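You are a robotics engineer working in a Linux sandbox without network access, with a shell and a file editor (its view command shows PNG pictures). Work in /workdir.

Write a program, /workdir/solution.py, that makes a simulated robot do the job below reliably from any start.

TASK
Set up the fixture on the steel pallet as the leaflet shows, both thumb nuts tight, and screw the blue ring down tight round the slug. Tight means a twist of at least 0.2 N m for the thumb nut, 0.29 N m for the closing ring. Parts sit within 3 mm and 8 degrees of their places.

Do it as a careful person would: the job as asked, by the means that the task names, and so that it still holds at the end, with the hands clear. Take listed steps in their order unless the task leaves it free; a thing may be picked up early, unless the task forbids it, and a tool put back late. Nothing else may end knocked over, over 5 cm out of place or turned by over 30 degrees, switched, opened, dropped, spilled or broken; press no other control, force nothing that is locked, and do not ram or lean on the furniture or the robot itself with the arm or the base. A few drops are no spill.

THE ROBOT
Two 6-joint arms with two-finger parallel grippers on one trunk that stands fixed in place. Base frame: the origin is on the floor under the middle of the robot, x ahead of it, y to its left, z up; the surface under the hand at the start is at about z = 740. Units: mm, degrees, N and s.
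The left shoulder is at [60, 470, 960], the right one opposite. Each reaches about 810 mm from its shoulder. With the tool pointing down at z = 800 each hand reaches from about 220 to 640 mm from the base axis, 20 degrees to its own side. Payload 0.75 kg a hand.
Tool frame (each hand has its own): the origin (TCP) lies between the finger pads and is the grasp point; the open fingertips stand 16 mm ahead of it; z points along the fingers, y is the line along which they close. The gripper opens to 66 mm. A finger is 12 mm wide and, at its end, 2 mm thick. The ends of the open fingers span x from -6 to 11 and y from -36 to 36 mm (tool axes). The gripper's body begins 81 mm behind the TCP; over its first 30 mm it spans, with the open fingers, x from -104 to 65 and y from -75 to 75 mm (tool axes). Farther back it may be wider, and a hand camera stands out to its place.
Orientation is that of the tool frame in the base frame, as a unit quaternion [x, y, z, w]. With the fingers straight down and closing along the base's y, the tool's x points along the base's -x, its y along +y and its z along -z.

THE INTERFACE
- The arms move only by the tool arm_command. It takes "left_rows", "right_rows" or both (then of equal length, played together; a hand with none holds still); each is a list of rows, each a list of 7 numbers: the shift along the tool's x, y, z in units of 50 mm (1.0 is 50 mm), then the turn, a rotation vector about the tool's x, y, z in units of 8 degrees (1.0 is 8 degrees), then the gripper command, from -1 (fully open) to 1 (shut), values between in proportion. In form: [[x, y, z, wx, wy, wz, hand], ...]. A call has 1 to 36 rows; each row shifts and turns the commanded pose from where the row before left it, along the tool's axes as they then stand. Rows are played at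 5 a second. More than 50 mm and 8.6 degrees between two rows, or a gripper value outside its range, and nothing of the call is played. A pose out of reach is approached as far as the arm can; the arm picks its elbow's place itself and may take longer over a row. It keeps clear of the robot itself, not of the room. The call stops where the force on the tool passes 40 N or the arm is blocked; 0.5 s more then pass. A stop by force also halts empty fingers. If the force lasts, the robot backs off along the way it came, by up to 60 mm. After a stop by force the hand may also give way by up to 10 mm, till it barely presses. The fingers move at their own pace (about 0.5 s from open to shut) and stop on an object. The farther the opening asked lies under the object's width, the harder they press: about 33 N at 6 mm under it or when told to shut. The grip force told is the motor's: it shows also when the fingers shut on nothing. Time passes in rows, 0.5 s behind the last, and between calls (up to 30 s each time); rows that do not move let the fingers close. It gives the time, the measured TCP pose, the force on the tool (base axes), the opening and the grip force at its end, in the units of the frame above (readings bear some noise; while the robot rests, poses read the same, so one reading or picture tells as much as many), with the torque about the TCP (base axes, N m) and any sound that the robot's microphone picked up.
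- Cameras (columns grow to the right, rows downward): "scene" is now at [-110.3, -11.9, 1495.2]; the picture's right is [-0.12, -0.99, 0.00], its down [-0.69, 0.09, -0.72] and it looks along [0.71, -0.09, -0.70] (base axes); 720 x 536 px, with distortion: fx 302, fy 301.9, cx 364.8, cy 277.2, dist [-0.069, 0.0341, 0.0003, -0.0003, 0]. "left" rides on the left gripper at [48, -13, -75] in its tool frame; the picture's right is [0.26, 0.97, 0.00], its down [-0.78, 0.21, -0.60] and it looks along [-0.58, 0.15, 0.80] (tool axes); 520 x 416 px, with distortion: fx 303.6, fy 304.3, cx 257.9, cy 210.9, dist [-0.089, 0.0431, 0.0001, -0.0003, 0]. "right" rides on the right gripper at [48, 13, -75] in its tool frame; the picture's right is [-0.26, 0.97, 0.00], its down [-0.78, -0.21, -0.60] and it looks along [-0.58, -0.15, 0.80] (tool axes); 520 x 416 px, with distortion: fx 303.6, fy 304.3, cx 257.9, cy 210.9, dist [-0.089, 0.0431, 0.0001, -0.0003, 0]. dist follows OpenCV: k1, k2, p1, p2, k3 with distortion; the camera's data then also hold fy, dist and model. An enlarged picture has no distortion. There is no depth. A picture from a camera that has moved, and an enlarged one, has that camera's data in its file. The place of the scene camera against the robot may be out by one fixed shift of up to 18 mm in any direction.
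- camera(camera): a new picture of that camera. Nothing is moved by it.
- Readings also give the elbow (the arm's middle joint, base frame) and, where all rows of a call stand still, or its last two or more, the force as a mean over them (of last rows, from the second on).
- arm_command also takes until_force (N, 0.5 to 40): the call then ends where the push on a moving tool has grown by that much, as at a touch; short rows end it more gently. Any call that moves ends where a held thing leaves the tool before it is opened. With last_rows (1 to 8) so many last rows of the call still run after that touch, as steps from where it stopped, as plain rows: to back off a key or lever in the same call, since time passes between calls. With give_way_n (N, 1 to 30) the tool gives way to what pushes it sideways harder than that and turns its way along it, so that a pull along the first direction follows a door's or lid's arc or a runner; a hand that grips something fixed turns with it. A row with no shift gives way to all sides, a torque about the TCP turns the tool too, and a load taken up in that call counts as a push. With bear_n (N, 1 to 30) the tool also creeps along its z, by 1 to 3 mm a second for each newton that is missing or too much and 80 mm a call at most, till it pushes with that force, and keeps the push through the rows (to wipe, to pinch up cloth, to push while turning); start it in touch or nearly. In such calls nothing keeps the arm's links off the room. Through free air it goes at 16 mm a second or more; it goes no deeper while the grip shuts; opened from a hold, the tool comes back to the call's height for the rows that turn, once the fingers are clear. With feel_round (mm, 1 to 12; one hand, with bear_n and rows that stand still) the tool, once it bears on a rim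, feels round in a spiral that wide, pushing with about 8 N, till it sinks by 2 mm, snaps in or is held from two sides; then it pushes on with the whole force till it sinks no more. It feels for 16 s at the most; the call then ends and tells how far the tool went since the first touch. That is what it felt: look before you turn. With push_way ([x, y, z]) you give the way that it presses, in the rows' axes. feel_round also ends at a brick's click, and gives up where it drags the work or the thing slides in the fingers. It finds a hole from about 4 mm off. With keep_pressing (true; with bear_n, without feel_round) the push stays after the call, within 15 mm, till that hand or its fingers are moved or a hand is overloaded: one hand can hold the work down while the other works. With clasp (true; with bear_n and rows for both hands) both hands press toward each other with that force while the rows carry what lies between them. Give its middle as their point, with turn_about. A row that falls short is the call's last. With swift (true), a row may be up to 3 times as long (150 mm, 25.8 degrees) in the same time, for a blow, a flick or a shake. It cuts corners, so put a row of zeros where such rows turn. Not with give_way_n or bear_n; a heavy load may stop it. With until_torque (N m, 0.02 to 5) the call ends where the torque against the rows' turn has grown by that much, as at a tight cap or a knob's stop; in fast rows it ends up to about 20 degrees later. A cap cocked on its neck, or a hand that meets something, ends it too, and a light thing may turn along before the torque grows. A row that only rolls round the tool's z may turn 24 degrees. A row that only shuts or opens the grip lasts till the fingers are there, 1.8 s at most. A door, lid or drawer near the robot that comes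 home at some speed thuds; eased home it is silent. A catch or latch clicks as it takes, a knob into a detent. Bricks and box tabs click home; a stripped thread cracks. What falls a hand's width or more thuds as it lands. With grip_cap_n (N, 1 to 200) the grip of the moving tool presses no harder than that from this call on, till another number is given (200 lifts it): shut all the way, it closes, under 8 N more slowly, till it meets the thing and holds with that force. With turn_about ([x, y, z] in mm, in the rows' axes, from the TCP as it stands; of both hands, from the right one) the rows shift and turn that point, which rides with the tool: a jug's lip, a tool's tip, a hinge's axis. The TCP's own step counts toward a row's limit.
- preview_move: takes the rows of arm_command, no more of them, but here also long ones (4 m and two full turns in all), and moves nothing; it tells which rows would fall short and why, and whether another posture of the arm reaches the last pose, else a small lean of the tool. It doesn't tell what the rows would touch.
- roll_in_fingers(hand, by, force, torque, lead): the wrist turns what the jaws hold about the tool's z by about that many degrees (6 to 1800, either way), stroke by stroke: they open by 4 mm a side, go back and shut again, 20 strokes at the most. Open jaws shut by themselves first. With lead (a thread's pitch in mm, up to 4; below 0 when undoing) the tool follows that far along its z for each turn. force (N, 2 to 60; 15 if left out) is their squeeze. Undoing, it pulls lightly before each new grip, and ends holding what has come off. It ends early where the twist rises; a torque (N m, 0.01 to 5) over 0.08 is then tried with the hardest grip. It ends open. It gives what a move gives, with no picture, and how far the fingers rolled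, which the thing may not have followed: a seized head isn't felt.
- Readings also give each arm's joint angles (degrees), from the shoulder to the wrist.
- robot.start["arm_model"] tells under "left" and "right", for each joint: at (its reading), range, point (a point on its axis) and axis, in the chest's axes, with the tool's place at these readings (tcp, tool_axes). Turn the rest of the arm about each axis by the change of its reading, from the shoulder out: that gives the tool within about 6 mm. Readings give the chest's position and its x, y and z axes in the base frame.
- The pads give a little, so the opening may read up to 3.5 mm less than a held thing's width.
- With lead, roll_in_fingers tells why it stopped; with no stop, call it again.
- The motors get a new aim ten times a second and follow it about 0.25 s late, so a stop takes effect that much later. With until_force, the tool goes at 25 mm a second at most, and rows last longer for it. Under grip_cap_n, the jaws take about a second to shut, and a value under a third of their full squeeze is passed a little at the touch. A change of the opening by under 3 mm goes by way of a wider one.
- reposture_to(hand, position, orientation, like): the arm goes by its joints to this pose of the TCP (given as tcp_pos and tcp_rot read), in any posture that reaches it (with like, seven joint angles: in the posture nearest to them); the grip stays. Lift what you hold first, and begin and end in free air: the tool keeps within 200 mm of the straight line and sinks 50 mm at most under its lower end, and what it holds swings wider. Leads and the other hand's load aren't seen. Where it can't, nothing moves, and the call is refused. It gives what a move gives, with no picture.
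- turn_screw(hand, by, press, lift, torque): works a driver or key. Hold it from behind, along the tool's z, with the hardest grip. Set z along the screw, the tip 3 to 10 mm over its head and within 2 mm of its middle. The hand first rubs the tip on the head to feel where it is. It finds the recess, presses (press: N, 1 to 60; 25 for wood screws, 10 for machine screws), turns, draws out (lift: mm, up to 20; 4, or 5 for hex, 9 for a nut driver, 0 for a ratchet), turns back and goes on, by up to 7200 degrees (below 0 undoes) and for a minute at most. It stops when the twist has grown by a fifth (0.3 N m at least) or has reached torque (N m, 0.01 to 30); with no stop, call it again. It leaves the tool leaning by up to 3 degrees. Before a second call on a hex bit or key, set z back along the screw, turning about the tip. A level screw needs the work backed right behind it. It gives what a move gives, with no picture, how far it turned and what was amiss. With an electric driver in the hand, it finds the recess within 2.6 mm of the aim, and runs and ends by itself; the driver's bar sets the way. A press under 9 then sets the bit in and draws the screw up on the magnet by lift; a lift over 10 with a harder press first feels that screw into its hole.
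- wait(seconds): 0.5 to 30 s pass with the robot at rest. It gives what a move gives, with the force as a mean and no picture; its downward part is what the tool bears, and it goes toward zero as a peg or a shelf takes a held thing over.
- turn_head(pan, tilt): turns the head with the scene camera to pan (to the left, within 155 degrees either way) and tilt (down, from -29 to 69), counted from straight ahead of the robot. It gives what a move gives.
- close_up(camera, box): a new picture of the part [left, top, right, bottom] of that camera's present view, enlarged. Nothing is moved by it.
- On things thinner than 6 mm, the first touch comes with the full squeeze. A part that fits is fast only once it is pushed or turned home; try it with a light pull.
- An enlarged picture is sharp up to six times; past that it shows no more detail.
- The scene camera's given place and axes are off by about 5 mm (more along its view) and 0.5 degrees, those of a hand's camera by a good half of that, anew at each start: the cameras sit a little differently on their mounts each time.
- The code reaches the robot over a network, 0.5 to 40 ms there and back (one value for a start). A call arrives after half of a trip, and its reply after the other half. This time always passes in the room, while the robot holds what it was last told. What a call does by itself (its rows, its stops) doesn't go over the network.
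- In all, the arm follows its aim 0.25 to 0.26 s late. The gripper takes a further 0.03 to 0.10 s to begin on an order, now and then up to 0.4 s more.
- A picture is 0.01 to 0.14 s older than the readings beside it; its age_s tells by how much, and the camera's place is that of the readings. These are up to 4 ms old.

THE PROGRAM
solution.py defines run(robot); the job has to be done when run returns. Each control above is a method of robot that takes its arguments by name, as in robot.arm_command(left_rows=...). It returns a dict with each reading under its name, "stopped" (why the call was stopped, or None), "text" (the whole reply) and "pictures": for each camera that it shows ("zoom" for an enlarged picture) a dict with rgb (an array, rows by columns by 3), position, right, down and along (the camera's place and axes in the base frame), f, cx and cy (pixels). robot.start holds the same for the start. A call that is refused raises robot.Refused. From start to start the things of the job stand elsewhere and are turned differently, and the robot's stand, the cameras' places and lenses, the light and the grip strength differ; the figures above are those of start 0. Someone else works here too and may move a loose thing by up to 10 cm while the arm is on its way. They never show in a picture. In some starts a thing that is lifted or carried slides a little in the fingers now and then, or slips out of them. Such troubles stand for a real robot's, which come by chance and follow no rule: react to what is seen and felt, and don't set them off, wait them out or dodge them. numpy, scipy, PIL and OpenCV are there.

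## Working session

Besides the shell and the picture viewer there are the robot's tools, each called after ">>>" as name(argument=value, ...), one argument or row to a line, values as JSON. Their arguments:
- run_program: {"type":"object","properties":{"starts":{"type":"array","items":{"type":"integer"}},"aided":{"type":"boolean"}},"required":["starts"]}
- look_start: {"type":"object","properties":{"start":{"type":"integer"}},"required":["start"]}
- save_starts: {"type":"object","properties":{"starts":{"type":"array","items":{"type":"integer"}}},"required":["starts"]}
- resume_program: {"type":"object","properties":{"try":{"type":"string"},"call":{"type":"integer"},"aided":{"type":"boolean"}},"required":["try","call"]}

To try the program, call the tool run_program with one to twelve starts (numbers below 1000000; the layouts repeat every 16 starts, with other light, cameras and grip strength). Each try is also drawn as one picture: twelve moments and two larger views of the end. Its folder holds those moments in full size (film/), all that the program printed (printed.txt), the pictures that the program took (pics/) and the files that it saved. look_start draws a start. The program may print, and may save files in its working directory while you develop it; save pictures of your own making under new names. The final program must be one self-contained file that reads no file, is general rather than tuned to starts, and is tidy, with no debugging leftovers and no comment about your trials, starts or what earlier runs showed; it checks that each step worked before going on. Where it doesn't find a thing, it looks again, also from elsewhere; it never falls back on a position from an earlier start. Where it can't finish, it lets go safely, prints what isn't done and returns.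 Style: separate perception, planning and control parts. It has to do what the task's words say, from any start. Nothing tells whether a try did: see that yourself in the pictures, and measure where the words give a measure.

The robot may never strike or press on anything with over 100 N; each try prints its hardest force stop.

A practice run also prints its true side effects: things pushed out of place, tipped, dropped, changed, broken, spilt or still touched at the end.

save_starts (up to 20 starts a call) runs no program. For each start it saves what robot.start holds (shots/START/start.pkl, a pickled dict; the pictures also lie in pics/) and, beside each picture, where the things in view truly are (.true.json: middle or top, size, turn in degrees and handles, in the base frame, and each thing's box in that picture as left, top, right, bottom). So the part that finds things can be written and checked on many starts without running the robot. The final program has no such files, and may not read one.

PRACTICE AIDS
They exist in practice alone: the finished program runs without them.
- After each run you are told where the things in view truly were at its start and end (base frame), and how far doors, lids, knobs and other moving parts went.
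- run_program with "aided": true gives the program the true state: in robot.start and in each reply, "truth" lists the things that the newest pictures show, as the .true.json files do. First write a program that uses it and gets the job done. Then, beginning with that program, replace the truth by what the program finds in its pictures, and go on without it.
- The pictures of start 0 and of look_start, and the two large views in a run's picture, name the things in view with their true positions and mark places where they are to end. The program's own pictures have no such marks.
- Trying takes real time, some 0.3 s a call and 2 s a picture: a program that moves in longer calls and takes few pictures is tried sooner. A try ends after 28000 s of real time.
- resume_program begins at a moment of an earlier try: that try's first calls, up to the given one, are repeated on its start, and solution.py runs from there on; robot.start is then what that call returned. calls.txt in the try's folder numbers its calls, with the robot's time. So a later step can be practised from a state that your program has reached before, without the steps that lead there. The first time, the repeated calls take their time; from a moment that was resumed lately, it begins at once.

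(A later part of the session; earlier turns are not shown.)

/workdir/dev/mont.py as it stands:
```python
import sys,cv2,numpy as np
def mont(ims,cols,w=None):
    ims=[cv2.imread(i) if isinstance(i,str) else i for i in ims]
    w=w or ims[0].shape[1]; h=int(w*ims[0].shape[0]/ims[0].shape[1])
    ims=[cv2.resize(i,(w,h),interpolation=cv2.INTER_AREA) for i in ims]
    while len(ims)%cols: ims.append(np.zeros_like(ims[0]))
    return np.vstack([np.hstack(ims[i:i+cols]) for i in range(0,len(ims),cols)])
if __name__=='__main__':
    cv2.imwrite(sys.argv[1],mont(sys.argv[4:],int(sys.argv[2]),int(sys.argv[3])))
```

```bash
cd /workdir; cat src/i_job.py; cat dev/hooks.py dev/e9.py dev/build.py
```

```text
# =====================================================================================
# THE JOB
# =====================================================================================

class Setback(Exception):
    """A step did not work."""


class Handler:
    """Picks parts up and puts them down."""

    def __init__(self, world):
        self.world, self.planner = world, Planner(world)

    def park(self, arm):
        """Takes a hand out to its own side, clear of the other hand and of the scene camera's view."""
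        side = np.sign(arm.chain.shoulder[1])
        goal = shift(330, side * 470, 1030) @ DOWNWARD
        if gap(arm.pose, goal)[0] > 30:
            if self.world.terrain is None:
                arm.follow(list(arm.q + np.outer(eased(10), arm.calibration.solve(goal) - arm.q)))
            else:
                self.travel(arm, goal)

    def make_way(self, arm):
        for other in self.world.link.arms:
            if other is not arm:
                self.park(other)

    def travel(self, arm, goal):
        path = self.planner.route(arm, goal)
        if path is None:
            raise Setback('there is no free path')
        self.check(arm, arm.follow(path) if path else None)

    def check(self, arm, stopped=None):
        """Makes sure that a move ran to its end and that the load is still in the fingers."""
        if arm.load and arm.width < arm.grip_width - 4:
            self.world.bodies.remove(arm.load)
            kind, arm.load = arm.load.kind, None
            raise Setback(f'the {kind} slipped out of the fingers')
        if stopped:
            raise Setback(f'the arm was stopped: {stopped}')

    # ---- picking

    def pick(self, part, plan):
        arm, grasp = plan.arm, plan.grasp
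        part.pose, hold = plan.start, inverse(grasp.pose)
        self.make_way(arm)
        arm.opening = grasp.opening
        self.travel(arm, part.pose @ grasp.pose @ shift(-Planner.APPROACH * Z))
        self.world.confirm(arm, part)
        goal = part.pose @ inverse(hold)
        above = goal @ shift(-0.6 * Planner.APPROACH * Z)
        self.check(arm, arm.follow(arm.line(above, 12) + arm.line(goal @ shift(-3 * Z), 8, above)))
        self.world.confirm(arm, part)
        goal = part.pose @ inverse(hold)
        arm.trim(goal, 10 * Z, spread((0.9, 0.9, 1.3), 1.5), np.eye(3), 4)
        arm.set_opening(0)
        if abs(arm.width + arm.PAD_GIVE - grasp.width) > 3:
            arm.set_opening(grasp.opening)
            raise Setback(f'the fingers did not close on the {part.kind} as they should')
        self.take(arm, part, hold)

    @staticmethod
    def take(arm, part, planned):
        """Notes a part as held: closing has centred it between the pads and laid it along them."""
        offset = twist_to(planned, inverse(arm.pose) @ part.pose)
        offset[1] = offset[3] = offset[5] = 0
        arm.load, arm.hold, arm.grip_width = part, screw(offset, planned[:3, 3]) @ planned, arm.width
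        part.sigma = spread((1.2, 0.4, 1.2), (1.0, 3.0, 1.5))
        arm.carry_load()
        arm.friction.loosen(0.5)
        arm.calibration.loosen(0.02)

    def release(self, arm):
        """Lets go of the load where it is and draws the fingers back."""
        part = arm.load
        arm.relax()
        arm.load = None
        self.world.put(part, 1.5)
        arm.set_opening(arm.grip_width + 9)
        arm.friction.loosen(0.5)
        self.check(arm, arm.move(arm.pose @ shift(-32 * Z), 10))
        return part

    # ---- placing

    def sight(self, arm, point):
        """Measures the held part against the things below it."""
        sighting = self.world.look(arm, point, overhead=True)
        self.check(arm)
        return sighting

    def line_up(self, arm, pose, gap_mm, tolerance, tries):
        """Brings the held part over a pose, on the arc along which the shoulder would lower it there."""
        arc = arm.chain.jacobian(arm.q)[:3, 1]
        arc = arc / arc[2]
        return arm.trim(shift(gap_mm * arc) @ pose @ inverse(arm.hold), arm.hold[:3, 3], tolerance, np.c_[X, Y, arc], tries)

    def set_down(self, arm, end):
        """Rests the held part on the board."""
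        part = arm.load
        self.travel(arm, shift(18 * Z) @ end @ inverse(arm.hold))
        self.sight(arm, part.middle)
        end = shift(Z * (BOARD_Z - part.at(end).skin[:, 2].min())) @ end
        arm.move(shift(6 * Z) @ end @ inverse(arm.hold), 8)
        self.line_up(arm, end, 5, spread(2.5, 1.5), 2)
        arm.push(arm.line(shift(-3 * Z) @ end @ inverse(arm.hold), 3))
        self.check(arm)
        self.release(arm)
        part.pose = shift((part.pose - end)[:3, 3] * (1, 1, 0)) @ end
        self.world.put(part, 2.0)

    def enter(self, arm, seat, spin):
        """Starts the held part into its guide; spin is the turn that it is to have in its seat."""
        part = arm.load

        def tool(height):
            return shift(height * Z) @ seat.pose @ spin @ inverse(arm.hold)

        self.travel(arm, tool(seat.hover))
        self.sight(arm, part.pose[:3, 3] - 5 * Z)
        for attempt in range(5):
            self.check(arm, arm.move(tool(seat.entry + 4.5), 7))
            self.sight(arm, part.pose[:3, 3])
            yaw = 0.4 if part.kind in ('riser', 'chuck') else 1.5
            miss = self.line_up(arm, shift(seat.entry * Z) @ seat.pose @ spin, 3.2, spread((0.45, 0.45, 1.5), (1.0, 1.0, yaw)), 8)
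            start = seat.height(part)
            dip = arm.dip(seat.height(part) - seat.entry + 1.5)
            stopped = arm.push([(arm.q + dip) / 2, dip, dip] + arm.line(tool(seat.entry - 6.5), 2.5, arm.calibration.pose(dip)))
            if not stopped and seat.height(part) > seat.entry - 4 and arm.force[2] < 6:
                stopped = arm.push(arm.line(tool(seat.entry - 9), 3))
            say('   enter', part.kind, f'miss {miss:.1f} from {start - seat.entry:.1f} to {seat.height(part) - seat.entry:.1f}', twist_to(seat.pose, part.pose)[:2], arm.force)
            self.check(arm, stopped)
            if seat.height(part) < seat.entry - 4:
                return
            arm.relax()
            arm.move(tool(seat.entry + 9), 7)
        raise Setback(f'{seat.name} does not go in')

    def sink(self, arm, seat, spin):
        """Lowers a started part till it rests."""
        part = arm.load
        for beyond in (2, 5, 8):
            goal = shift((seat.rest - beyond) * Z) @ seat.pose @ spin
            arm.push(arm.line(goal @ inverse(arm.hold), 5), until_force=14)
            say('   sink', part.kind, f'{seat.height(part):.1f}', twist_to(seat.pose, part.pose)[:2], arm.force)
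            self.check(arm)
            if seat.height(part) < seat.rest + 1.2:
                return

    def gauge(self, arm, seat, part):
        """Measures how high a part that was let go sits in its guide."""
        part.sigma = spread((0.5, 0.5, 2.5), 1.5)
        sighting = self.world.look(arm, part.middle, overhead=True)
        if sighting.share(part) < 0.68 or abs(seat.height(part) - seat.rest) > 2:
            upright = swing(part.axis, Z, part.middle) @ part.pose
            lowest = shift(seat.pose[:3, 3] - upright[:3, 3]) @ upright
            sighting.seek(part, [shift(height * Z) @ lowest for height in np.arange(0, seat.entry + 3, 3.5)])
        if sighting.share(part) < 0.4:
            self.world.bodies.remove(part)
            raise Setback(f'{seat.name} is not where it was put')
        say('   gauge', f'{seat.height(part):.1f}', twist_to(seat.pose, part.pose)[:2], f'{angle_between(part.axis, Z):.1f}', f'{sighting.share(part):.2f}')
        return seat.height(part)

    # ---- screwing

    def screw_down(self, seat):
        """Runs a nut or the ring down stroke by stroke with a light grip, then tightens it."""
        part = seat.part
        arm, grasp, poses = self.planner.strokes(part)
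        if arm is None:
            raise Setback(f'no hand can turn {seat.name}')
        sweep, opening = 5.0 * (len(poses) - 1), min(grasp.width + 10, arm.FULL_OPENING)
        first = inverse(part.pose) @ poses[0] @ grasp.pose
        say('SCREW', seat.name, arm.side, grasp.lean, sweep)
        self.make_way(arm)
        arm.opening = opening
        self.travel(arm, part.pose @ first @ shift(-30 * Z))
        self.gauge(arm, seat, part)
        self.check(arm, arm.move(part.pose @ first, 8))
        unseen = 0.0
        for stroke in range(int(4500 / sweep) + 1):
            if stroke == 0 or unseen > 500:
                self.gauge(arm, seat, part)
                unseen = 0.0
            arm.trim(part.pose @ first, 10 * Z, spread((0.8, 0.8, 1.8), (1.0, 1.0, 5)), np.eye(3), 4)
            arm.set_opening(0, grip_cap_n=15)
            if abs(arm.width + arm.PAD_GIVE - grasp.width) > 3:
                raise Setback(f'the fingers did not close on {seat.name} as they should')
            start = arm.pose
            stopped = arm.push(self.arc(arm, part, grasp, sweep, 1.5), until_torque=0.15)
            say('   stroke', stroke, f'{arm.q[5]:.0f}', arm.pose[:3, 3] - part.pose[:3, 3], arm.force, f'{arm.twist:.2f}', bool(stopped))
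            tight = stopped and self.tighten(arm, part, grasp, 1.3 * seat.twist + 0.18)
            arm.relax()
            arm.set_opening(opening, grip_cap_n=200)
            if tight:
                self.check(arm, arm.move(arm.pose @ shift(-32 * Z), 10))
                return self.gauge(arm, seat, part)
            turned = (bearing(start[:3, 1]) - bearing(arm.pose[:3, 1]) + 20) % 360 - 20
            arm.follow(self.arc(arm, part, grasp, -turned))
            unseen += turned
        raise Setback(f'{seat.name} does not get tight')

    @staticmethod
    def arc(arm, part, grasp, angle, press=0.0):
        """The joints' path that takes the hand clockwise round a part, leaning on it by so many mm."""
        if grasp.lean == 0:
            return [arm.dip(press) + np.eye(6)[5] * share * angle for share in eased(abs(angle) / 22)]
        return [arm.calibration.solve(shift(-press * Z) @ turn(Z, -share * angle, part.middle) @ arm.pose)
                for share in eased(abs(angle) / 6)]

    def tighten(self, arm, part, grasp, twist):
        """Turns on in small steps with the full grip; tells whether the part then bore the twist."""
        arm.set_opening(0, grip_cap_n=200)
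        start, pose, angle, held = arm.aim - arm.q, arm.pose, 0.0, 0
        while angle < 28 and held < 2:
            angle += np.clip((twist - arm.twist) / 0.09, 0.4, 3.0)
            aim = arm.calibration.solve(turn(Z, -angle, part.middle) @ pose) + start
            self.check(arm, arm.command([arm.aim + np.eye(6)[5] * (aim - arm.aim) if grasp.lean == 0 else aim]))
            held = held + 1 if arm.twist > twist else 0
            say(f'      tighten {angle:.1f} {arm.twist:.2f}', arm.force)
        return held == 2


class Job:
    """The steps of the leaflet, each checked before the next begins."""

    def __init__(self, robot):
        self.link = Link(robot)
        self.world = World(self.link)
        self.handler = Handler(self.world)
        self.groups = []

    def begin(self):
        for arm in self.link.arms:
            self.world.calibrate_camera(arm)
            self.handler.park(arm)
        self.world.survey(self.world.find_kit(3, 52, 1.0))
        self.groups = make_seats(self.world.pallet)

    def advance(self, seats):
        """Brings one part to one of the empty seats, or a step nearer to it."""
        handler, kind = self.handler, seats[0].kind
        parts = [body for body in self.world.bodies if body.loose and body.kind == kind]
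        plan, part = min(((handler.planner.transfer(part, seats), part) for part in parts), key=lambda entry: entry[0].cost)
        if plan.arm is None:
            raise Setback(f'no hand can take the {kind}')
        say('PLAN', kind, plan.arm.side, f'cost {plan.cost:.2f} lean {plan.grasp.lean} seat {plan.seat}', part.middle, plan.end[:3, 3])
        arm = plan.arm
        if plan.seat is None:
            handler.pick(part, plan)
            return handler.set_down(arm, plan.end)
        seat = seats[plan.seat]
        spin = inverse(seat.pose) @ plan.end
        handler.pick(part, plan)
        handler.enter(arm, seat, spin)
        handler.sink(arm, seat, spin)
        handler.release(arm)
        handler.gauge(arm, seat, part)
        seat.part, part.loose, part.sigma = part, False, spread(0.2, 0.3)


# ---------------- dev hooks
import pickle, time, os, sys
np.set_printoptions(precision=2, suppress=True, linewidth=200)
TXT = open('log.txt', 'w'); REC = []; NCALL = [0]; T0 = time.time()
def say(*a): print(*a, file=TXT, flush=True)
def dtw(t): return np.r_[t[:3], np.degrees(t[3:])]
class Spy:
    def __init__(s, r): s.r = r; s.start = r.start; s.Refused = r.Refused; s.t = 0
    def __getattr__(s, n):
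        def f(**kw):
            r = getattr(s.r, n)(**kw); NCALL[0] += 1; s.t = r.get('t', s.t)
            if n not in ('close_up',):
                REC.append((n, kw, {k: v for k, v in r.items() if k not in ('pictures', 'truth')}))
                if r.get('stopped') or n not in ('arm_command', 'turn_head') or 'ound' in r['text'] or 'heard' in r['text']:
                    say('   CALL', NCALL[0], n, {k: v for k, v in kw.items() if 'rows' not in k}, '|', ' / '.join(l for l in r['text'].split('\n') if not l.startswith(('left_', 'right_', 'chest', 'head', 'truth')))[:500])
            return r
        return f
def _draw(view, bodies, others, k=1):
    im = np.ascontiguousarray(cv2.resize(view.rgb[..., ::-1], None, fx=k, fy=k))
    for b in bodies:
        t = Trace(view, b, others)
        if len(t):
            t.match(0.3, 1.2)
            for p, s in zip(t.pixels, t.strength):
                cv2.circle(im, tuple(int(x) for x in ((p + .5) * k - .5) * 16), 14, (0, 255, 0) if s > 0.25 else (0, 0, 255), -1, cv2.LINE_AA, 4)
    return im
class _P(pickle.Pickler):
    light = False
    def persistent_id(s, o):
        if isinstance(o, type) and globals().get(o.__name__) is o and o.__name__ not in ('Rotation',): return ('class', o.__name__)
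        if isinstance(o, Shape):
            for k, v in SHAPES.items():
                if v is o: return ('shape', k)
        if isinstance(o, View): o._maps = {}; o._padded = (None, None)
        if s.light and isinstance(o, Link): return ('link', json.dumps({k: v for k, v in o.reading.items() if 'width' in k}))
def dumps(o, light):
    import io
    f = io.BytesIO(); p = _P(f); p.light = light; p.dump(o); return f.getvalue()
import json
_look = World.look; NLOOK = [0]; LOOKS = []
def look(self, arm, focus, *a, **kw):
    t = time.process_time(); before = arm.pose; hold = arm.hold; snap = dumps((self.bodies, arm, self.scene_pose), True)
    s = _look(self, arm, focus, *a, **kw); NLOOK[0] += 1; t = time.process_time() - t
    say(f'   look{NLOOK[0]} c{NCALL[0]} t{self.link.robot.t:.0f}', arm.side[0], 'd', dtw(twist_to(before, arm.pose)).round(1), f'q{s.quality():.2f}',
        ' '.join(f'{b.kind}{s.share(b):.2f}' for b in s.things + [arm.load] * bool(arm.load) if norm(b.middle - focus) < 45 or b is arm.load),
        *(('hold', dtw(twist_to(hold, arm.hold)).round(1)) if arm.load else ()), f'{t:.1f}s')
    ims = [_draw(v, s.things + s.gripper[:2] + [arm.load] * bool(arm.load), s.others) for v in s.views + s.overhead]
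    cv2.imwrite(f'look{NLOOK[0]:03d}.jpg', np.hstack([cv2.resize(i, (int(i.shape[1] * 417 / i.shape[0]), 417), interpolation=cv2.INTER_AREA) for i in ims]), [cv2.IMWRITE_JPEG_QUALITY, 88])
    pickle.dump(dict(call=NCALL[0], snap=snap, focus=focus, n=len(s.views), pose=arm.pose, kw={k: (self.bodies.index(v) if isinstance(v, Body) else v) for k, v in kw.items()},
                     views=[(cv2.imencode('.jpg', v.rgb, [cv2.IMWRITE_JPEG_QUALITY, 97])[1], v.f, v.centre) for v in s.views + s.overhead]), open(f'look{NLOOK[0]:03d}.pkl', 'wb'))
    return s
World.look = look
_follow = Arm.follow; MOVES = []
def follow(self, path, *a, **kw):
    q0 = self.q
    r = _follow(self, path, *a, **kw)
    MOVES.append((self.side, q0, np.array(path), self.q, kw))
    if VERBOSE: say(f'      go c{NCALL[0]} n{len(path)}', 'dq', path[-1] - q0, 'err', self.q - path[-1], 'mm', twist_to(self.chain.forward(path[-1]), self.chain.forward(self.q))[:3], 'F', self.link.reading[self.side + '_contact_force'])
    return r
Arm.follow = follow
VERBOSE = False
def checkpoint(name, obj):
    link = obj.link; robot = link.robot; link.robot = None
    open(f'ck_{name}_{NCALL[0]}.pkl', 'wb').write(dumps((obj, {k: v for k, v in robot.start.items() if k != 'truth'}, NCALL[0]), False))
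    link.robot = robot; say('CHECKPOINT', name, NCALL[0])
def restore(path, robot):
    class U(pickle.Unpickler):
        def persistent_load(s, p): return globals()[p[1]] if p[0] == 'class' else SHAPES[p[1]]
    obj, start, NCALL[0] = U(open(path, 'rb')).load()
    obj.link.robot = robot; robot.start = start
    return obj
def run(robot):
    import traceback
    try: main(Spy(robot))
    except Exception: say(traceback.format_exc()); print(traceback.format_exc()[-600:])
    finally:
        pickle.dump(dict(rec=REC, looks=LOOKS, moves=MOVES), open('log.pkl', 'wb')); print('real', round(time.time() - T0), 'cpu', round(time.process_time()))

def tr(robot, name):
    r = robot.camera(camera='scene'); return [(t['centre'], t['yaw'], t['tilt'], t['foot_top_z']) for t in r['truth'] if name in t['name']]
def main(robot):
    job = restore('/workdir/runs/015_start3/ck_nut_266.pkl', robot); w = job.world; h = job.handler; w.refuted = []
    arm, part, seat, end = job.x
    old = job.groups; job.groups = make_seats(w.pallet)
    for a, b in zip(sum(old, []), sum(job.groups, [])): b.part = a.part
    class G: lean = 0
    say(h.tighten(arm, part, G, 0.44)); arm.relax(); arm.set_opening(36); arm.move(arm.pose @ shift(-32 * Z), 10)
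    seat = job.groups[3][old[3].index(seat)]; h.gauge(arm, seat, part); seat.part = part; part.loose = False
    for seats in job.groups[4:]:
        while (free := [s for s in seats if not s.part]):
            job.advance(free); h.park(job.link.arms[0]); h.park(job.link.arms[1]); say(tr(robot, seats[0].kind)); checkpoint(seats[0].kind, job)
import sys,glob
src=''.join(open(f).read() for f in sorted(glob.glob('/workdir/src/[a-z]_*.py')))
if len(sys.argv)>1:
    src="import os\nos.environ['OPENBLAS_NUM_THREADS']='1'\n"+src+'\n_run = globals().get("run")\ndef main(robot): _run(robot)\n'+open('/workdir/dev/hooks.py').read()+''.join(open(f'/workdir/dev/{a}.py').read() for a in sys.argv[1:] if a!='-')
open('/workdir/solution.py','w').write(src)
```

```bash
cd /workdir; ls -la --time-style=full-iso runs/005_start*/log.pkl | awk '{print $7,$9}' | sort; ls runs/016_start3 | head -30; cat runs/016_start3/printed.txt | head -20; cat runs/016_start3/log.txt | head -40; tail -5 runs/015_start3/log.txt; cat dev/e8.py; nproc; free -m
```

```text
07:47:17.953532355 runs/005_start2/log.pkl
07:47:19.525620269 runs/005_start7/log.pkl
07:47:19.632439899 runs/005_start9/log.pkl
07:47:20.662110630 runs/005_start6/log.pkl
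07:47:49.057533316 runs/005_start3/log.pkl
07:47:49.353533326 runs/005_start1/log.pkl
07:47:50.965306973 runs/005_start11/log.pkl
07:47:50.999628685 runs/005_start10/log.pkl
07:48:17.689534202 runs/005_start5/log.pkl
07:48:17.896190270 runs/005_start0/log.pkl
07:48:19.313982027 runs/005_start4/log.pkl
07:48:20.467525455 runs/005_start8/log.pkl
calls.txt
ck_jaw_302.pkl
ck_jaw_335.pkl
ck_jaw_355.pkl
ck_jaw_387.pkl
ck_ring_449.pkl
ck_slug_418.pkl
film
film.png
log.pkl
log.txt
look001.jpg
look001.pkl
look002.jpg
look002.pkl
look003.jpg
look003.pkl
look004.jpg
look004.pkl
look005.jpg
look005.pkl
look006.jpg
look006.pkl
look007.jpg
look007.pkl
look008.jpg
look008.pkl
look009.jpg
look009.pkl
look010.jpg
real 419 cpu 34
      tighten 3.0 0.05 [-4.7 -5.  -4.7]
      tighten 6.0 0.05 [-3.9 -4.9 -5.1]
      tighten 9.0 0.04 [-4.2 -6.6 -5.6]
      tighten 12.0 0.08 [-5.2 -8.6 -5.7]
      tighten 15.0 0.08 [-3.7 -6.1 -4.8]
      tighten 18.0 0.05 [-3.7 -5.3 -4. ]
      tighten 21.0 0.06 [-4.5 -6.4 -5.5]
      tighten 24.0 0.05 [-1.3 -2.7 -2.4]
      tighten 27.0 0.04 [-1.5 -0.7 -1.8]
      tighten 30.0 0.06 [-0.4  0.5 -0.8]
False
   look1 c283 t353 r d [-0.3 -0.8 -0.2 -0.2  0.2  0.1] q0.78 nut0.69 pin0.86 0.8s
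   gauge 0.4 [-0.05  0.06] 0.5 0.69
PLAN jaw right cost 3.13 lean 0 seat None [ 394.   -159.04  776.96] [313.56 -57.62 758.  ]
   look2 c286 t363 r d [-2.   1.  -0.8 -0.   0.   0.4] q0.84 jaw0.86 0.4s
   look3 c289 t367 r d [-0.2  0.4  0.4  0.  -0.   0. ] q0.85 jaw0.85 0.2s
   look4 c295 t374 r d [ 1.1  1.3  1.2  0.1 -0.1 -0. ] q0.84 jaw0.85 hold [ 0.5 -0.   0.2  0.   1.6  4. ] 0.7s
   CALL 302 camera {'camera': 'scene'} | taken
[([400.0, -85.0, 777.0], -90.0, 0, [758.0, 796.0]), ([326.0, -52.0, 777.0], -45.0, 0, [758.0, 796.0])]
CHECKPOINT jaw 302
PLAN jaw left cost 1.07 lean 5 seat 1 [320.54 -50.27 777.  ] [395.02  51.39 806.  ]
   look5 c305 t393 l d [-1.   0.1  1.  -0.3  0.5 -0.3] q0.81 jaw0.88 0.8s
   look6 c308 t396 l d [ 0.1 -0.1 -0.2 -0.   0.   0. ] q0.83 jaw0.92 0.3s
   look7 c314 t404 l d [0.2 0.4 0.1 0.  0.  0.1] q0.79 pallet0.80 chuck0.83 jaw0.79 hold [-0.7  0.2  0.2  0.  -0.5  0.4] 0.8s
   look8 c318 t406 l d [-0.2  0.  -0.2  0.1  0.  -0. ] q0.78 chuck0.86 jaw0.81 hold [-0.1  0.   0.  -0.  -0.1 -0. ] 0.8s
   enter jaw miss 0.8 from 1.9 to -5.0 [ 0.1  -0.64] [ 7.3 -8.2 -1.7]
   sink jaw -0.5 [ 0.48 -0.15] [-0.2  0.3  5.6]
   look9 c333 t424 l d [-0.   0.1  0.   0.   0.   0. ] q0.78 pallet0.86 riser0.00 chuck0.86 jaw0.71 0.7s
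   gauge -1.0 [ 0.43 -0.67] 0.6 0.71
   CALL 335 camera {'camera': 'scene'} | taken
[([400.0, -85.0, 777.0], -90.0, 0, [758.0, 796.0]), ([410.0, 49.0, 825.0], -90.0, 0, [806.0, 844.0])]
CHECKPOINT jaw 335
PLAN jaw right cost 3.44 lean 0 seat None [394.57 -83.56 776.58] [313.56 -57.62 758.  ]
   look10 c338 t435 r d [-0.6 -0.9 -0.7 -0.1  0.1  0.1] q0.86 jaw0.90 0.7s
   look11 c341 t438 r d [-0.1 -0.1  0.   0.   0.   0. ] q0.89 jaw0.89 0.4s
   look12 c347 t445 r d [ 0.4  0.7  0.8  0.2 -0.  -0.1] q0.83 jaw0.88 hold [-0.6 -0.1  0.  -0.1 -0.2 -0.1] 0.6s
   CALL 355 camera {'camera': 'scene'} | taken
[([326.0, -51.0, 777.0], -45.0, 0, [758.0, 796.0]), ([410.0, 49.0, 825.0], -90.0, 0, [806.0, 844.0])]
CHECKPOINT jaw 355
PLAN jaw left cost 1.24 lean -5 seat 0 [320.86 -49.3  777.  ] [395.02  51.38 806.  ]
inc 346.6 q5 14.6 off [-2.14 -1.07 21.88] [3.7, 7.4, 5.1] [-0.11, 0.17, 0.32] 24.2 32.3
inc 347.3 q5 15.3 off [-1.93 -1.04 21.67] [4.4, 5.6, 4.9] [-0.1, 0.21, 0.34] 24.2 32.3
inc 348.0 q5 16.0 off [-1.98 -0.96 21.72] [1.9, 0.7, 0.5] [0.0, -0.04, 0.42] 24.2 31.9
   CALL 277 camera {'camera': 'scene'} | taken
([400.0, -12.0, 814.0], 115.0, 0)

def tr(job, name):
    return [(t['centre'], t.get('turn_deg', t.get('yaw_deg'))) for t in job.link.reading.get('truth', {}).get('things', []) if name in t['name']] if isinstance(job.link.reading.get('truth'), dict) else [ {k: v for k, v in t.items() if k not in ('box', 'size')} for t in job.link.reading.get('truth', []) if name in t['name']]
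def main(robot):
    job = restore('/workdir/runs/012_start3/ck_chuck_138.pkl', robot); w = job.world; h = job.handler
    seats = job.groups[3]
    parts = [b for b in w.bodies if b.loose and b.kind == 'nut']
    plan, part = min(((h.planner.direct(p, p.pose, [s.pose for s in seats], seats[0].hover), p) for p in parts), key=lambda e: e[0].cost)
    say('PLAN', plan.arm.side, plan.cost, plan.grasp.lean, plan.seat, part.middle)
    h.pick(part, plan); arm = plan.arm; seat = seats[plan.seat]; end = plan.end
    h.travel(arm, shift(seat.hover * Z) @ end @ inverse(arm.hold)); h.sight(arm, part.pose[:3, 3])
    arc = arm.chain.jacobian(arm.q)[:3, 1]
    above = shift(seat.entry * Z + 3 * arc / arc[2]) @ end
    arm.move(shift(1.5 * Z) @ above @ inverse(arm.hold), 7); h.sight(arm, part.pose[:3, 3])
    say('miss', h.line_up(arm, above, spread((0.45, 0.45, 1.3), (1.0, 1.0, 1.5)), 8))
    dip = arm.dip(h.height(part, seat) - seat.entry + 1.5)
    arm.push([(arm.q + dip) / 2, dip, dip] + arm.line(shift((seat.entry - 11) * Z) @ end @ inverse(arm.hold), 2.5, arm.calibration.pose(dip)))
    say('height', h.height(part, seat), twist_to(end, part.pose)[:2], job.link.reading[arm.side + '_contact_force'])
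    h.sight(arm, part.middle); say('height', h.height(part, seat), twist_to(end, part.pose)[:2])
    arm.push(arm.line(shift(-3 * Z) @ end @ inverse(arm.hold), 2.5))
    say('height', h.height(part, seat), twist_to(end, part.pose)[:2], job.link.reading[arm.side + '_contact_force'])
    h.sight(arm, part.middle); say('height', h.height(part, seat), twist_to(end, part.pose)[:2])
    r = robot.camera(camera='scene'); say([t for t in r['truth'] if 'thumb' in str(t)] if isinstance(r['truth'], list) else r['truth'])
    job.x = (arm, part, seat, end); checkpoint('nut', job)
2
               total        used        free      shared  buff/cache   available
Mem:            3984         212        3864          13          62        3772
Swap:              0           0           0
```

```bash
cd /workdir; cat dev/sub.py; cat dev/lib.py; cat dev/t9.py; grep -n "" runs/016_start3/calls.txt | sed -n 255,285p | cut -c1-160; ls pics v | head -60
```

```text
def sub(p,a,b,n=1):
    p='/workdir/'+p; s=open(p).read(); assert s.count(a)>=1,(p,a); open(p,'w').write(s.replace(a,b) if n==0 else s.replace(a,b,n))
def cut(p,a,b,new):
    "replace from start of a up to start of b (None: end)"
    p='/workdir/'+p; s=open(p).read(); i=s.index(a); j=len(s) if b is None else s.index(b,i+1); open(p,'w').write(s[:i]+new+s[j:])
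import glob,sys,pickle,json,time
sys.path.insert(0,'/workdir/dev')
for _f in sorted(glob.glob('/workdir/src/[a-z]_*.py')):
    exec(compile(open(_f).read(),_f,'exec'))
from mont import mont
np.set_printoptions(precision=2,suppress=True,linewidth=170)
def undist(p):
    if 'dist' not in p: return p
    K=np.array([[p['f'],0,p['cx']],[0,p['fy'],p['cy']],[0,0,1]]); K2=K.copy(); K2[1,1]=p['f']
    return dict(p,rgb=cv2.undistort(p['rgb'],K,np.array(p['dist']),None,K2))
def draw(view,bodies,others=None,k=1,img=None,col=None):
    im=cv2.resize(view.rgb[...,::-1],None,fx=k,fy=k,interpolation=cv2.INTER_CUBIC) if img is None else img
    for b in bodies:
        t=Trace(view,b,bodies if others is None else others)
        if not len(t): continue
        t.match(0.3,1.2)
        for p,s,o in zip(t.pixels,t.strength,t.offsets):
            cv2.circle(im,tuple(int(x) for x in ((p+.5)*k-.5)*16),16,col or ((0,255,0) if s>0.25 else (0,0,255)),-1,cv2.LINE_AA,4)
    return im
def loadlog(run): return pickle.load(open(glob.glob(f'/workdir/runs/{run}*/log.pkl')[0],'rb'))
def readpose(r,h): return frame(Rotation.from_quat(r[h+'_tcp_rot']).as_matrix(),r[h+'_tcp_pos'])
def truth(s):
    th={}
    for c in ['scene','left','right']:
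        for t in json.load(open(f'/workdir/shots/{s%16}/pics/000_{c}.true.json'))['things']: th[(t['name'],tuple(t['centre']))]=t
    return list(th.values())
def survey_views(s):
    L=pickle.load(open(glob.glob(f'/workdir/runs/00[56]_start{s}/log.pkl')[0],'rb'))
    return [View(r['pictures']['zoom']) for n,k,r in L if n=='close_up']

def dtw(t): return np.r_[t[:3], np.degrees(t[3:])]
def say(*a): print(*a)
class _Obj: pass
class _U(pickle.Unpickler):
    def persistent_load(s,p):
        if p[0]=='link': o=_Obj(); o.reading=json.loads(p[1]); return o
        return globals()[p[1]] if p[0]=='class' else SHAPES[p[1]]
def loadck(path): return _U(open(glob.glob('/workdir/runs/'+path)[0],'rb')).load()[0]
def mkview(v,pose):
    R=pose[:3,:3].T; return View(dict(rgb=cv2.imdecode(v[0],1),f=v[1],cx=v[2][0],cy=v[2][1],right=R[0],down=R[1],along=R[2],position=pose[:3,3]))
def loadlook(run,n):
    import io
    d=pickle.load(open(glob.glob(f'/workdir/runs/{run}*/look{n:03d}.pkl')[0],'rb'))
    w=World(None); w.bodies,arm,w.scene_pose=_U(io.BytesIO(d['snap'])).load()
    w.pallet,w.board=w.bodies[:2]
    views=[mkview(v,arm.pose@arm.mount) for v in d['views'][:d['n']]]; over=[mkview(v,w.scene_pose) for v in d['views'][d['n']:]]
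    return w,arm,views,over,d
def show(s,path='/workdir/v/a.png'):
    ims=[draw(v,s.things+s.gripper[:2]+[s.arm.load]*bool(s.arm.load),s.others) for v in s.views+s.overhead]
    im=np.hstack([cv2.resize(i,(int(i.shape[1]*417/i.shape[0]),417),interpolation=cv2.INTER_AREA) for i in ims])
    if path: cv2.imwrite(path,im)
    return im
from lib import *
N={'steel pallet':'pallet','fixture kit board':'board','dowel pin':'pin','riser plate':'riser','chuck body':'chuck','soft jaw':'jaw','slim aluminium slug':'slug','thumb nut':'nut','closing ring':'ring'}
for s in map(int,sys.argv[1:]):
    t0=time.time(); v=stitch(survey_views(s),1500); th=[t for t in truth(s) if t['name'] in N]
    pal,board=locate_kit(v); t1=time.time()
    off=np.array([t for t in th if t['name']=='steel pallet'][0]['centre'])-pal.middle
    F=Finder(v,board); known=[pal,board]; out=[]
    for kind in ('holder','riser','chuck','ring','slug','jaw','jaw','nut','nut','pin','pin'):
        sc,b=F.find(kind,known)
        if b is None: out.append(kind+' NONE'); continue
        known.append(b)
        if kind=='holder': out.append(f'hold {sc:.2f}'); continue
        t=min([t for t in th if N[t['name']]==kind],key=lambda t:norm(t['centre']-b.middle-off))
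        e=b.middle+off-t['centre']; tl=angle_between(b.axis,Z); 
        bad=norm(e)>3.5 or abs(tl-t['tilt'])>5 or sc<.55
        out.append(f"{kind} {sc:.2f}"+(f" !!{e.round(0)} tilt {tl:.0f}/{t['tilt']}" if bad else ''))
    print(s,off.round(0),f'{t1-t0:.1f}s {time.time()-t1:.1f}s',' '.join(out),flush=True)
    im=draw(v,known); im[F.paper>0]//=2; cv2.imwrite(f'/workdir/v/s{s}.png',im)
    pickle.dump((v.pose,[(b.kind,b.pose) for b in known]),open(f'/tmp/world{s}.pkl','wb'))
    T=Terrain(F,known); im=cv2.applyColorMap(((T.heights-740)*2).clip(0,255).astype(np.uint8),cv2.COLORMAP_JET)
    for b in known:
        for c in ((b.skin[:,:2]-T.corner)/5).round().astype(int)[::1]: 
            if b.kind!='board' or 1: im[c[0],c[1]]=(90,90,90) if b.kind=='board' else (255,255,255)
    cv2.imwrite(f'/workdir/v/t{s}.png',im[::-1,::-1][10:150])
255:255 326.1 s arm_command
256:256 327.1 s arm_command
257:257 330.8 s arm_command
258:258 330.8 s close_up
259:259 330.8 s close_up
260:260 332.6 s arm_command
261:261 333.8 s arm_command
262:262 334.9 s arm_command
263:263 336.2 s arm_command
264:264 337.1 s arm_command
265:265 340.8 s arm_command
266:266 340.8 s camera
267:267 341.6 s arm_command
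268:268 342.3 s arm_command
269:269 343.0 s arm_command
270:270 343.7 s arm_command
271:271 344.4 s arm_command
272:272 345.2 s arm_command
273:273 345.9 s arm_command
274:274 346.6 s arm_command
275:275 347.3 s arm_command
276:276 348.3 s arm_command
277:277 349.0 s arm_command
278:278 349.7 s arm_command
279:279 350.6 s arm_command
280:280 353.0 s arm_command
281:281 353.0 s close_up
282:282 353.0 s close_up
283:283 353.0 s close_up
284:284 363.4 s arm_command
285:285 363.4 s close_up
pics:

v:
a.png
b.png
s0.png
s1.png
s10.png
s11.png
s12.png
s13.png
s14.png
s15.png
s2.png
s3.png
s4.png
s5.png
s6.png
s7.png
s8.png
s9.png
t0.png
t1.png
t10.png
t11.png
t12.png
t13.png
t14.png
t15.png
t2.png
t3.png
t4.png
t5.png
t6.png
t7.png
t8.png
t9.png
```

```bash
cd /workdir; cat runs/015_start3/log.txt | cut -c1-200 | head -70
```

```text
(305.8092379245598, 300.02494896258213, 199.72415978043313)
back 214.8 q5 -149.5 off [ 2.04  3.96 23.71] [0.9, 0.8, -0.7] [0.1, -0.05, 0.02] 35.4 0.1
   look1 c171 t215 r d [ 2.8  0.6  0.1  0.7 -0.1 -0.4] q0.77 nut0.83 pin0.89 1.0s
height 8.345140466132193
trim 217.2 q5 -149.0 off [ 0.3   0.16 21.09] [1.9, 3.0, 0.0] [-0.07, 0.06, 0.02] 35.4 0.0
grip 218.7 q5 -149.1 off [ 1.11  0.3  22.77] [-2.6, -3.5, -0.6] [0.04, -0.06, 0.02] 25.0 12.5
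turn 223.2 q5 149.7 off [ 0.88  1.6  25.01] [0.4, 0.8, 0.1] [-0.01, 0.06, -0.02] 25.0 12.8
   CALL 176 camera {'camera': 'scene'} | taken
([401.0, -12.0, 826.0], -162.0, 0)
back 228.6 q5 -149.6 off [ 2.28  1.14 26.35] [2.3, 2.1, -0.4] [-0.08, 0.06, -0.01] 36.2 0.0
   look2 c181 t229 r d [-0.1  0.  -0.1  0.   0.   0. ] q0.80 nut0.82 pin0.93 0.7s
height 8.95256944308403
trim 231.8 q5 -149.0 off [ 0.23  0.72 22.42] [0.9, 1.1, 0.2] [-0.11, 0.09, -0.02] 36.2 0.0
grip 233.1 q5 -149.0 off [ 0.35  0.42 22.7 ] [-4.3, -6.6, 0.1] [0.11, -0.15, 0.03] 25.4 11.6
turn 237.5 q5 149.4 off [-0.13  0.63 22.32] [5.1, 6.1, 1.8] [-0.08, 0.12, 0.02] 25.4 12.3
   CALL 187 camera {'camera': 'scene'} | taken
([400.0, -12.0, 821.0], -100.0, 0)
back 243.2 q5 -149.9 off [ 0.54 -0.66 21.99] [-0.6, -1.6, -0.3] [0.02, 0.01, 0.02] 36.3 0.1
   look3 c192 t243 r d [ 0.  -0.   0.1  0.  -0.  -0. ] q0.81 nut0.85 0.7s
height 8.326552931450237
trim 245.2 q5 -149.6 off [ 0.77  0.13 21.98] [2.5, 2.8, -0.4] [-0.01, 0.0, 0.02] 36.3 0.1
grip 246.5 q5 -149.6 off [ 0.66  0.01 21.96] [2.5, 5.6, 1.1] [-0.06, 0.02, 0.02] 25.4 12.8
turn 250.9 q5 149.3 off [-0.04  0.83 21.2 ] [3.1, 3.6, 0.2] [-0.08, 0.02, 0.03] 25.4 12.7
   CALL 197 camera {'camera': 'scene'} | taken
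([400.0, -12.0, 820.0], -39.0, 0)
back 256.3 q5 -149.8 off [ 1.2   0.29 23.1 ] [-2.7, -2.6, -0.7] [0.02, 0.0, 0.01] 36.4 0.1
   look4 c202 t256 r d [ 0.1  0.1  0.1  0.  -0.  -0. ] q0.81 nut0.82 pin0.95 0.5s
height 7.329353817024412
trim 259.4 q5 -149.1 off [ 0.66  0.41 21.97] [3.3, 6.0, -0.2] [-0.04, 0.03, 0.01] 36.4 0.0
grip 260.7 q5 -149.1 off [ 0.32  0.15 22.11] [-1.4, -2.4, 1.0] [0.03, -0.12, 0.0] 25.2 12.3
turn 265.1 q5 149.6 off [ 0.28  1.29 22.33] [-5.3, -5.4, 0.6] [0.13, -0.1, 0.05] 25.2 12.4
   CALL 208 camera {'camera': 'scene'} | taken
([400.0, -12.0, 819.0], 27.0, 0)
back 271.2 q5 -150.0 off [ 1.55  0.9  22.63] [3.5, 4.5, 0.2] [-0.1, 0.04, -0.01] 36.5 0.1
   look5 c213 t271 r d [-0.1  0.1 -0.1  0.   0.   0.1] q0.80 nut0.85 pin0.93 0.6s
height 6.158357255534838
trim 275.3 q5 -149.2 off [ 0.38 -0.32 22.78] [-4.7, -5.8, -1.1] [0.1, -0.11, 0.0] 36.5 0.0
grip 276.8 q5 -149.1 off [-0.05  0.13 23.1 ] [-4.0, -5.3, 0.7] [0.11, 0.06, 0.02] 24.9 12.7
turn 281.3 q5 149.6 off [-0.11  1.13 23.1 ] [-2.4, -2.4, -4.0] [0.11, 0.02, 0.06] 24.4 14.6
   CALL 220 camera {'camera': 'scene'} | taken
([400.0, -12.0, 818.0], 97.0, 0)
back 286.7 q5 -149.9 off [ 0.37 -0.   23.39] [-0.2, -0.3, -0.4] [-0.05, 0.02, 0.0] 35.4 0.0
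   look6 c225 t287 r d [-0.  -0.1  0.  -0.   0.  -0.1] q0.80 nut0.80 pin0.95 0.9s
height 5.2041736897128885
trim 290.4 q5 -149.1 off [ 0.54  0.8  20.03] [3.1, 3.2, -1.3] [0.06, -0.06, 0.01] 35.4 0.1
grip 291.8 q5 -149.1 off [ 0.75  0.32 20.07] [4.8, 3.9, -0.2] [0.01, -0.06, 0.03] 24.8 13.0
turn 296.2 q5 149.2 off [-0.04  1.47 19.96] [-1.7, -2.5, -0.3] [0.08, 0.01, 0.05] 24.9 12.9
   CALL 231 camera {'camera': 'scene'} | taken
([400.0, -12.0, 817.0], 158.0, 0)
back 301.6 q5 -150.0 off [ 0.64  0.46 18.84] [0.6, 0.4, -0.3] [0.02, -0.11, 0.01] 36.0 0.0
   look7 c236 t302 r d [ 0.1  0.2  0.1  0.1 -0.   0.1] q0.82 nut0.82 pin0.97 0.6s
height 3.9430591948387246
trim 306.9 q5 -149.0 off [-0.81 -0.96 19.18] [-0.1, -0.5, -0.4] [-0.07, 0.01, -0.02] 36.0 0.0
grip 308.2 q5 -149.0 off [-0.32 -0.14 19.38] [0.4, 0.3, 0.1] [0.15, -0.02, 0.04] 24.7 12.5
turn 313.2 q5 149.4 off [-0.32 -0.02 19.16] [3.9, 5.7, 2.2] [-0.05, 0.09, 0.03] 24.8 16.5
   CALL 244 camera {'camera': 'scene'} | taken
([400.0, -12.0, 816.0], -141.0, 0)
back 318.6 q5 -150.0 off [ 0.04 -1.12 20.02] [-4.9, -6.5, -0.6] [0.07, -0.11, 0.0] 36.0 0.0
   look8 c249 t319 r d [ 0.1 -0.  -0.2 -0.  -0.   0.1] q0.82 nut0.84 pin0.97 0.6s
height 2.8367546092268867
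trim 320.5 q5 -149.7 off [ 0.15 -0.31 21.62] [2.6, 4.7, 0.3] [-0.1, 0.12, 0.02] 36.0 0.0
grip 321.8 q5 -149.7 off [-0.31  0.06 22.59] [-2.5, -3.2, 1.1] [0.06, 0.09, -0.03] 24.9 12.4
turn 326.3 q5 149.4 off [-0.11  0.4  22.08] [1.6, 2.5, 0.5] [-0.07, 0.13, 0.04] 24.7 12.7
   CALL 254 camera {'camera': 'scene'} | taken
([400.0, -12.0, 815.0], -81.0, 0)
back 331.7 q5 -150.0 off [ 0.64 -0.54 23.01] [4.0, 5.6, 1.1] [-0.08, 0.07, 0.01] 35.9 0.1
   look9 c259 t332 r d [ 0.2  0.1 -0.   0.  -0.  -0. ] q0.82 nut0.85 pin0.96 0.5s
height 1.9172410149162715
trim 335.7 q5 -149.0 off [ 1.02  0.33 22.43] [2.4, 2.7, 0.3] [-0.1, 0.04, 0.01] 35.9 0.0
grip 337.0 q5 -149.0 off [ 1.    0.49 22.42] [1.0, 0.6, 1.4] [-0.1, -0.04, 0.03] 24.7 16.6
```

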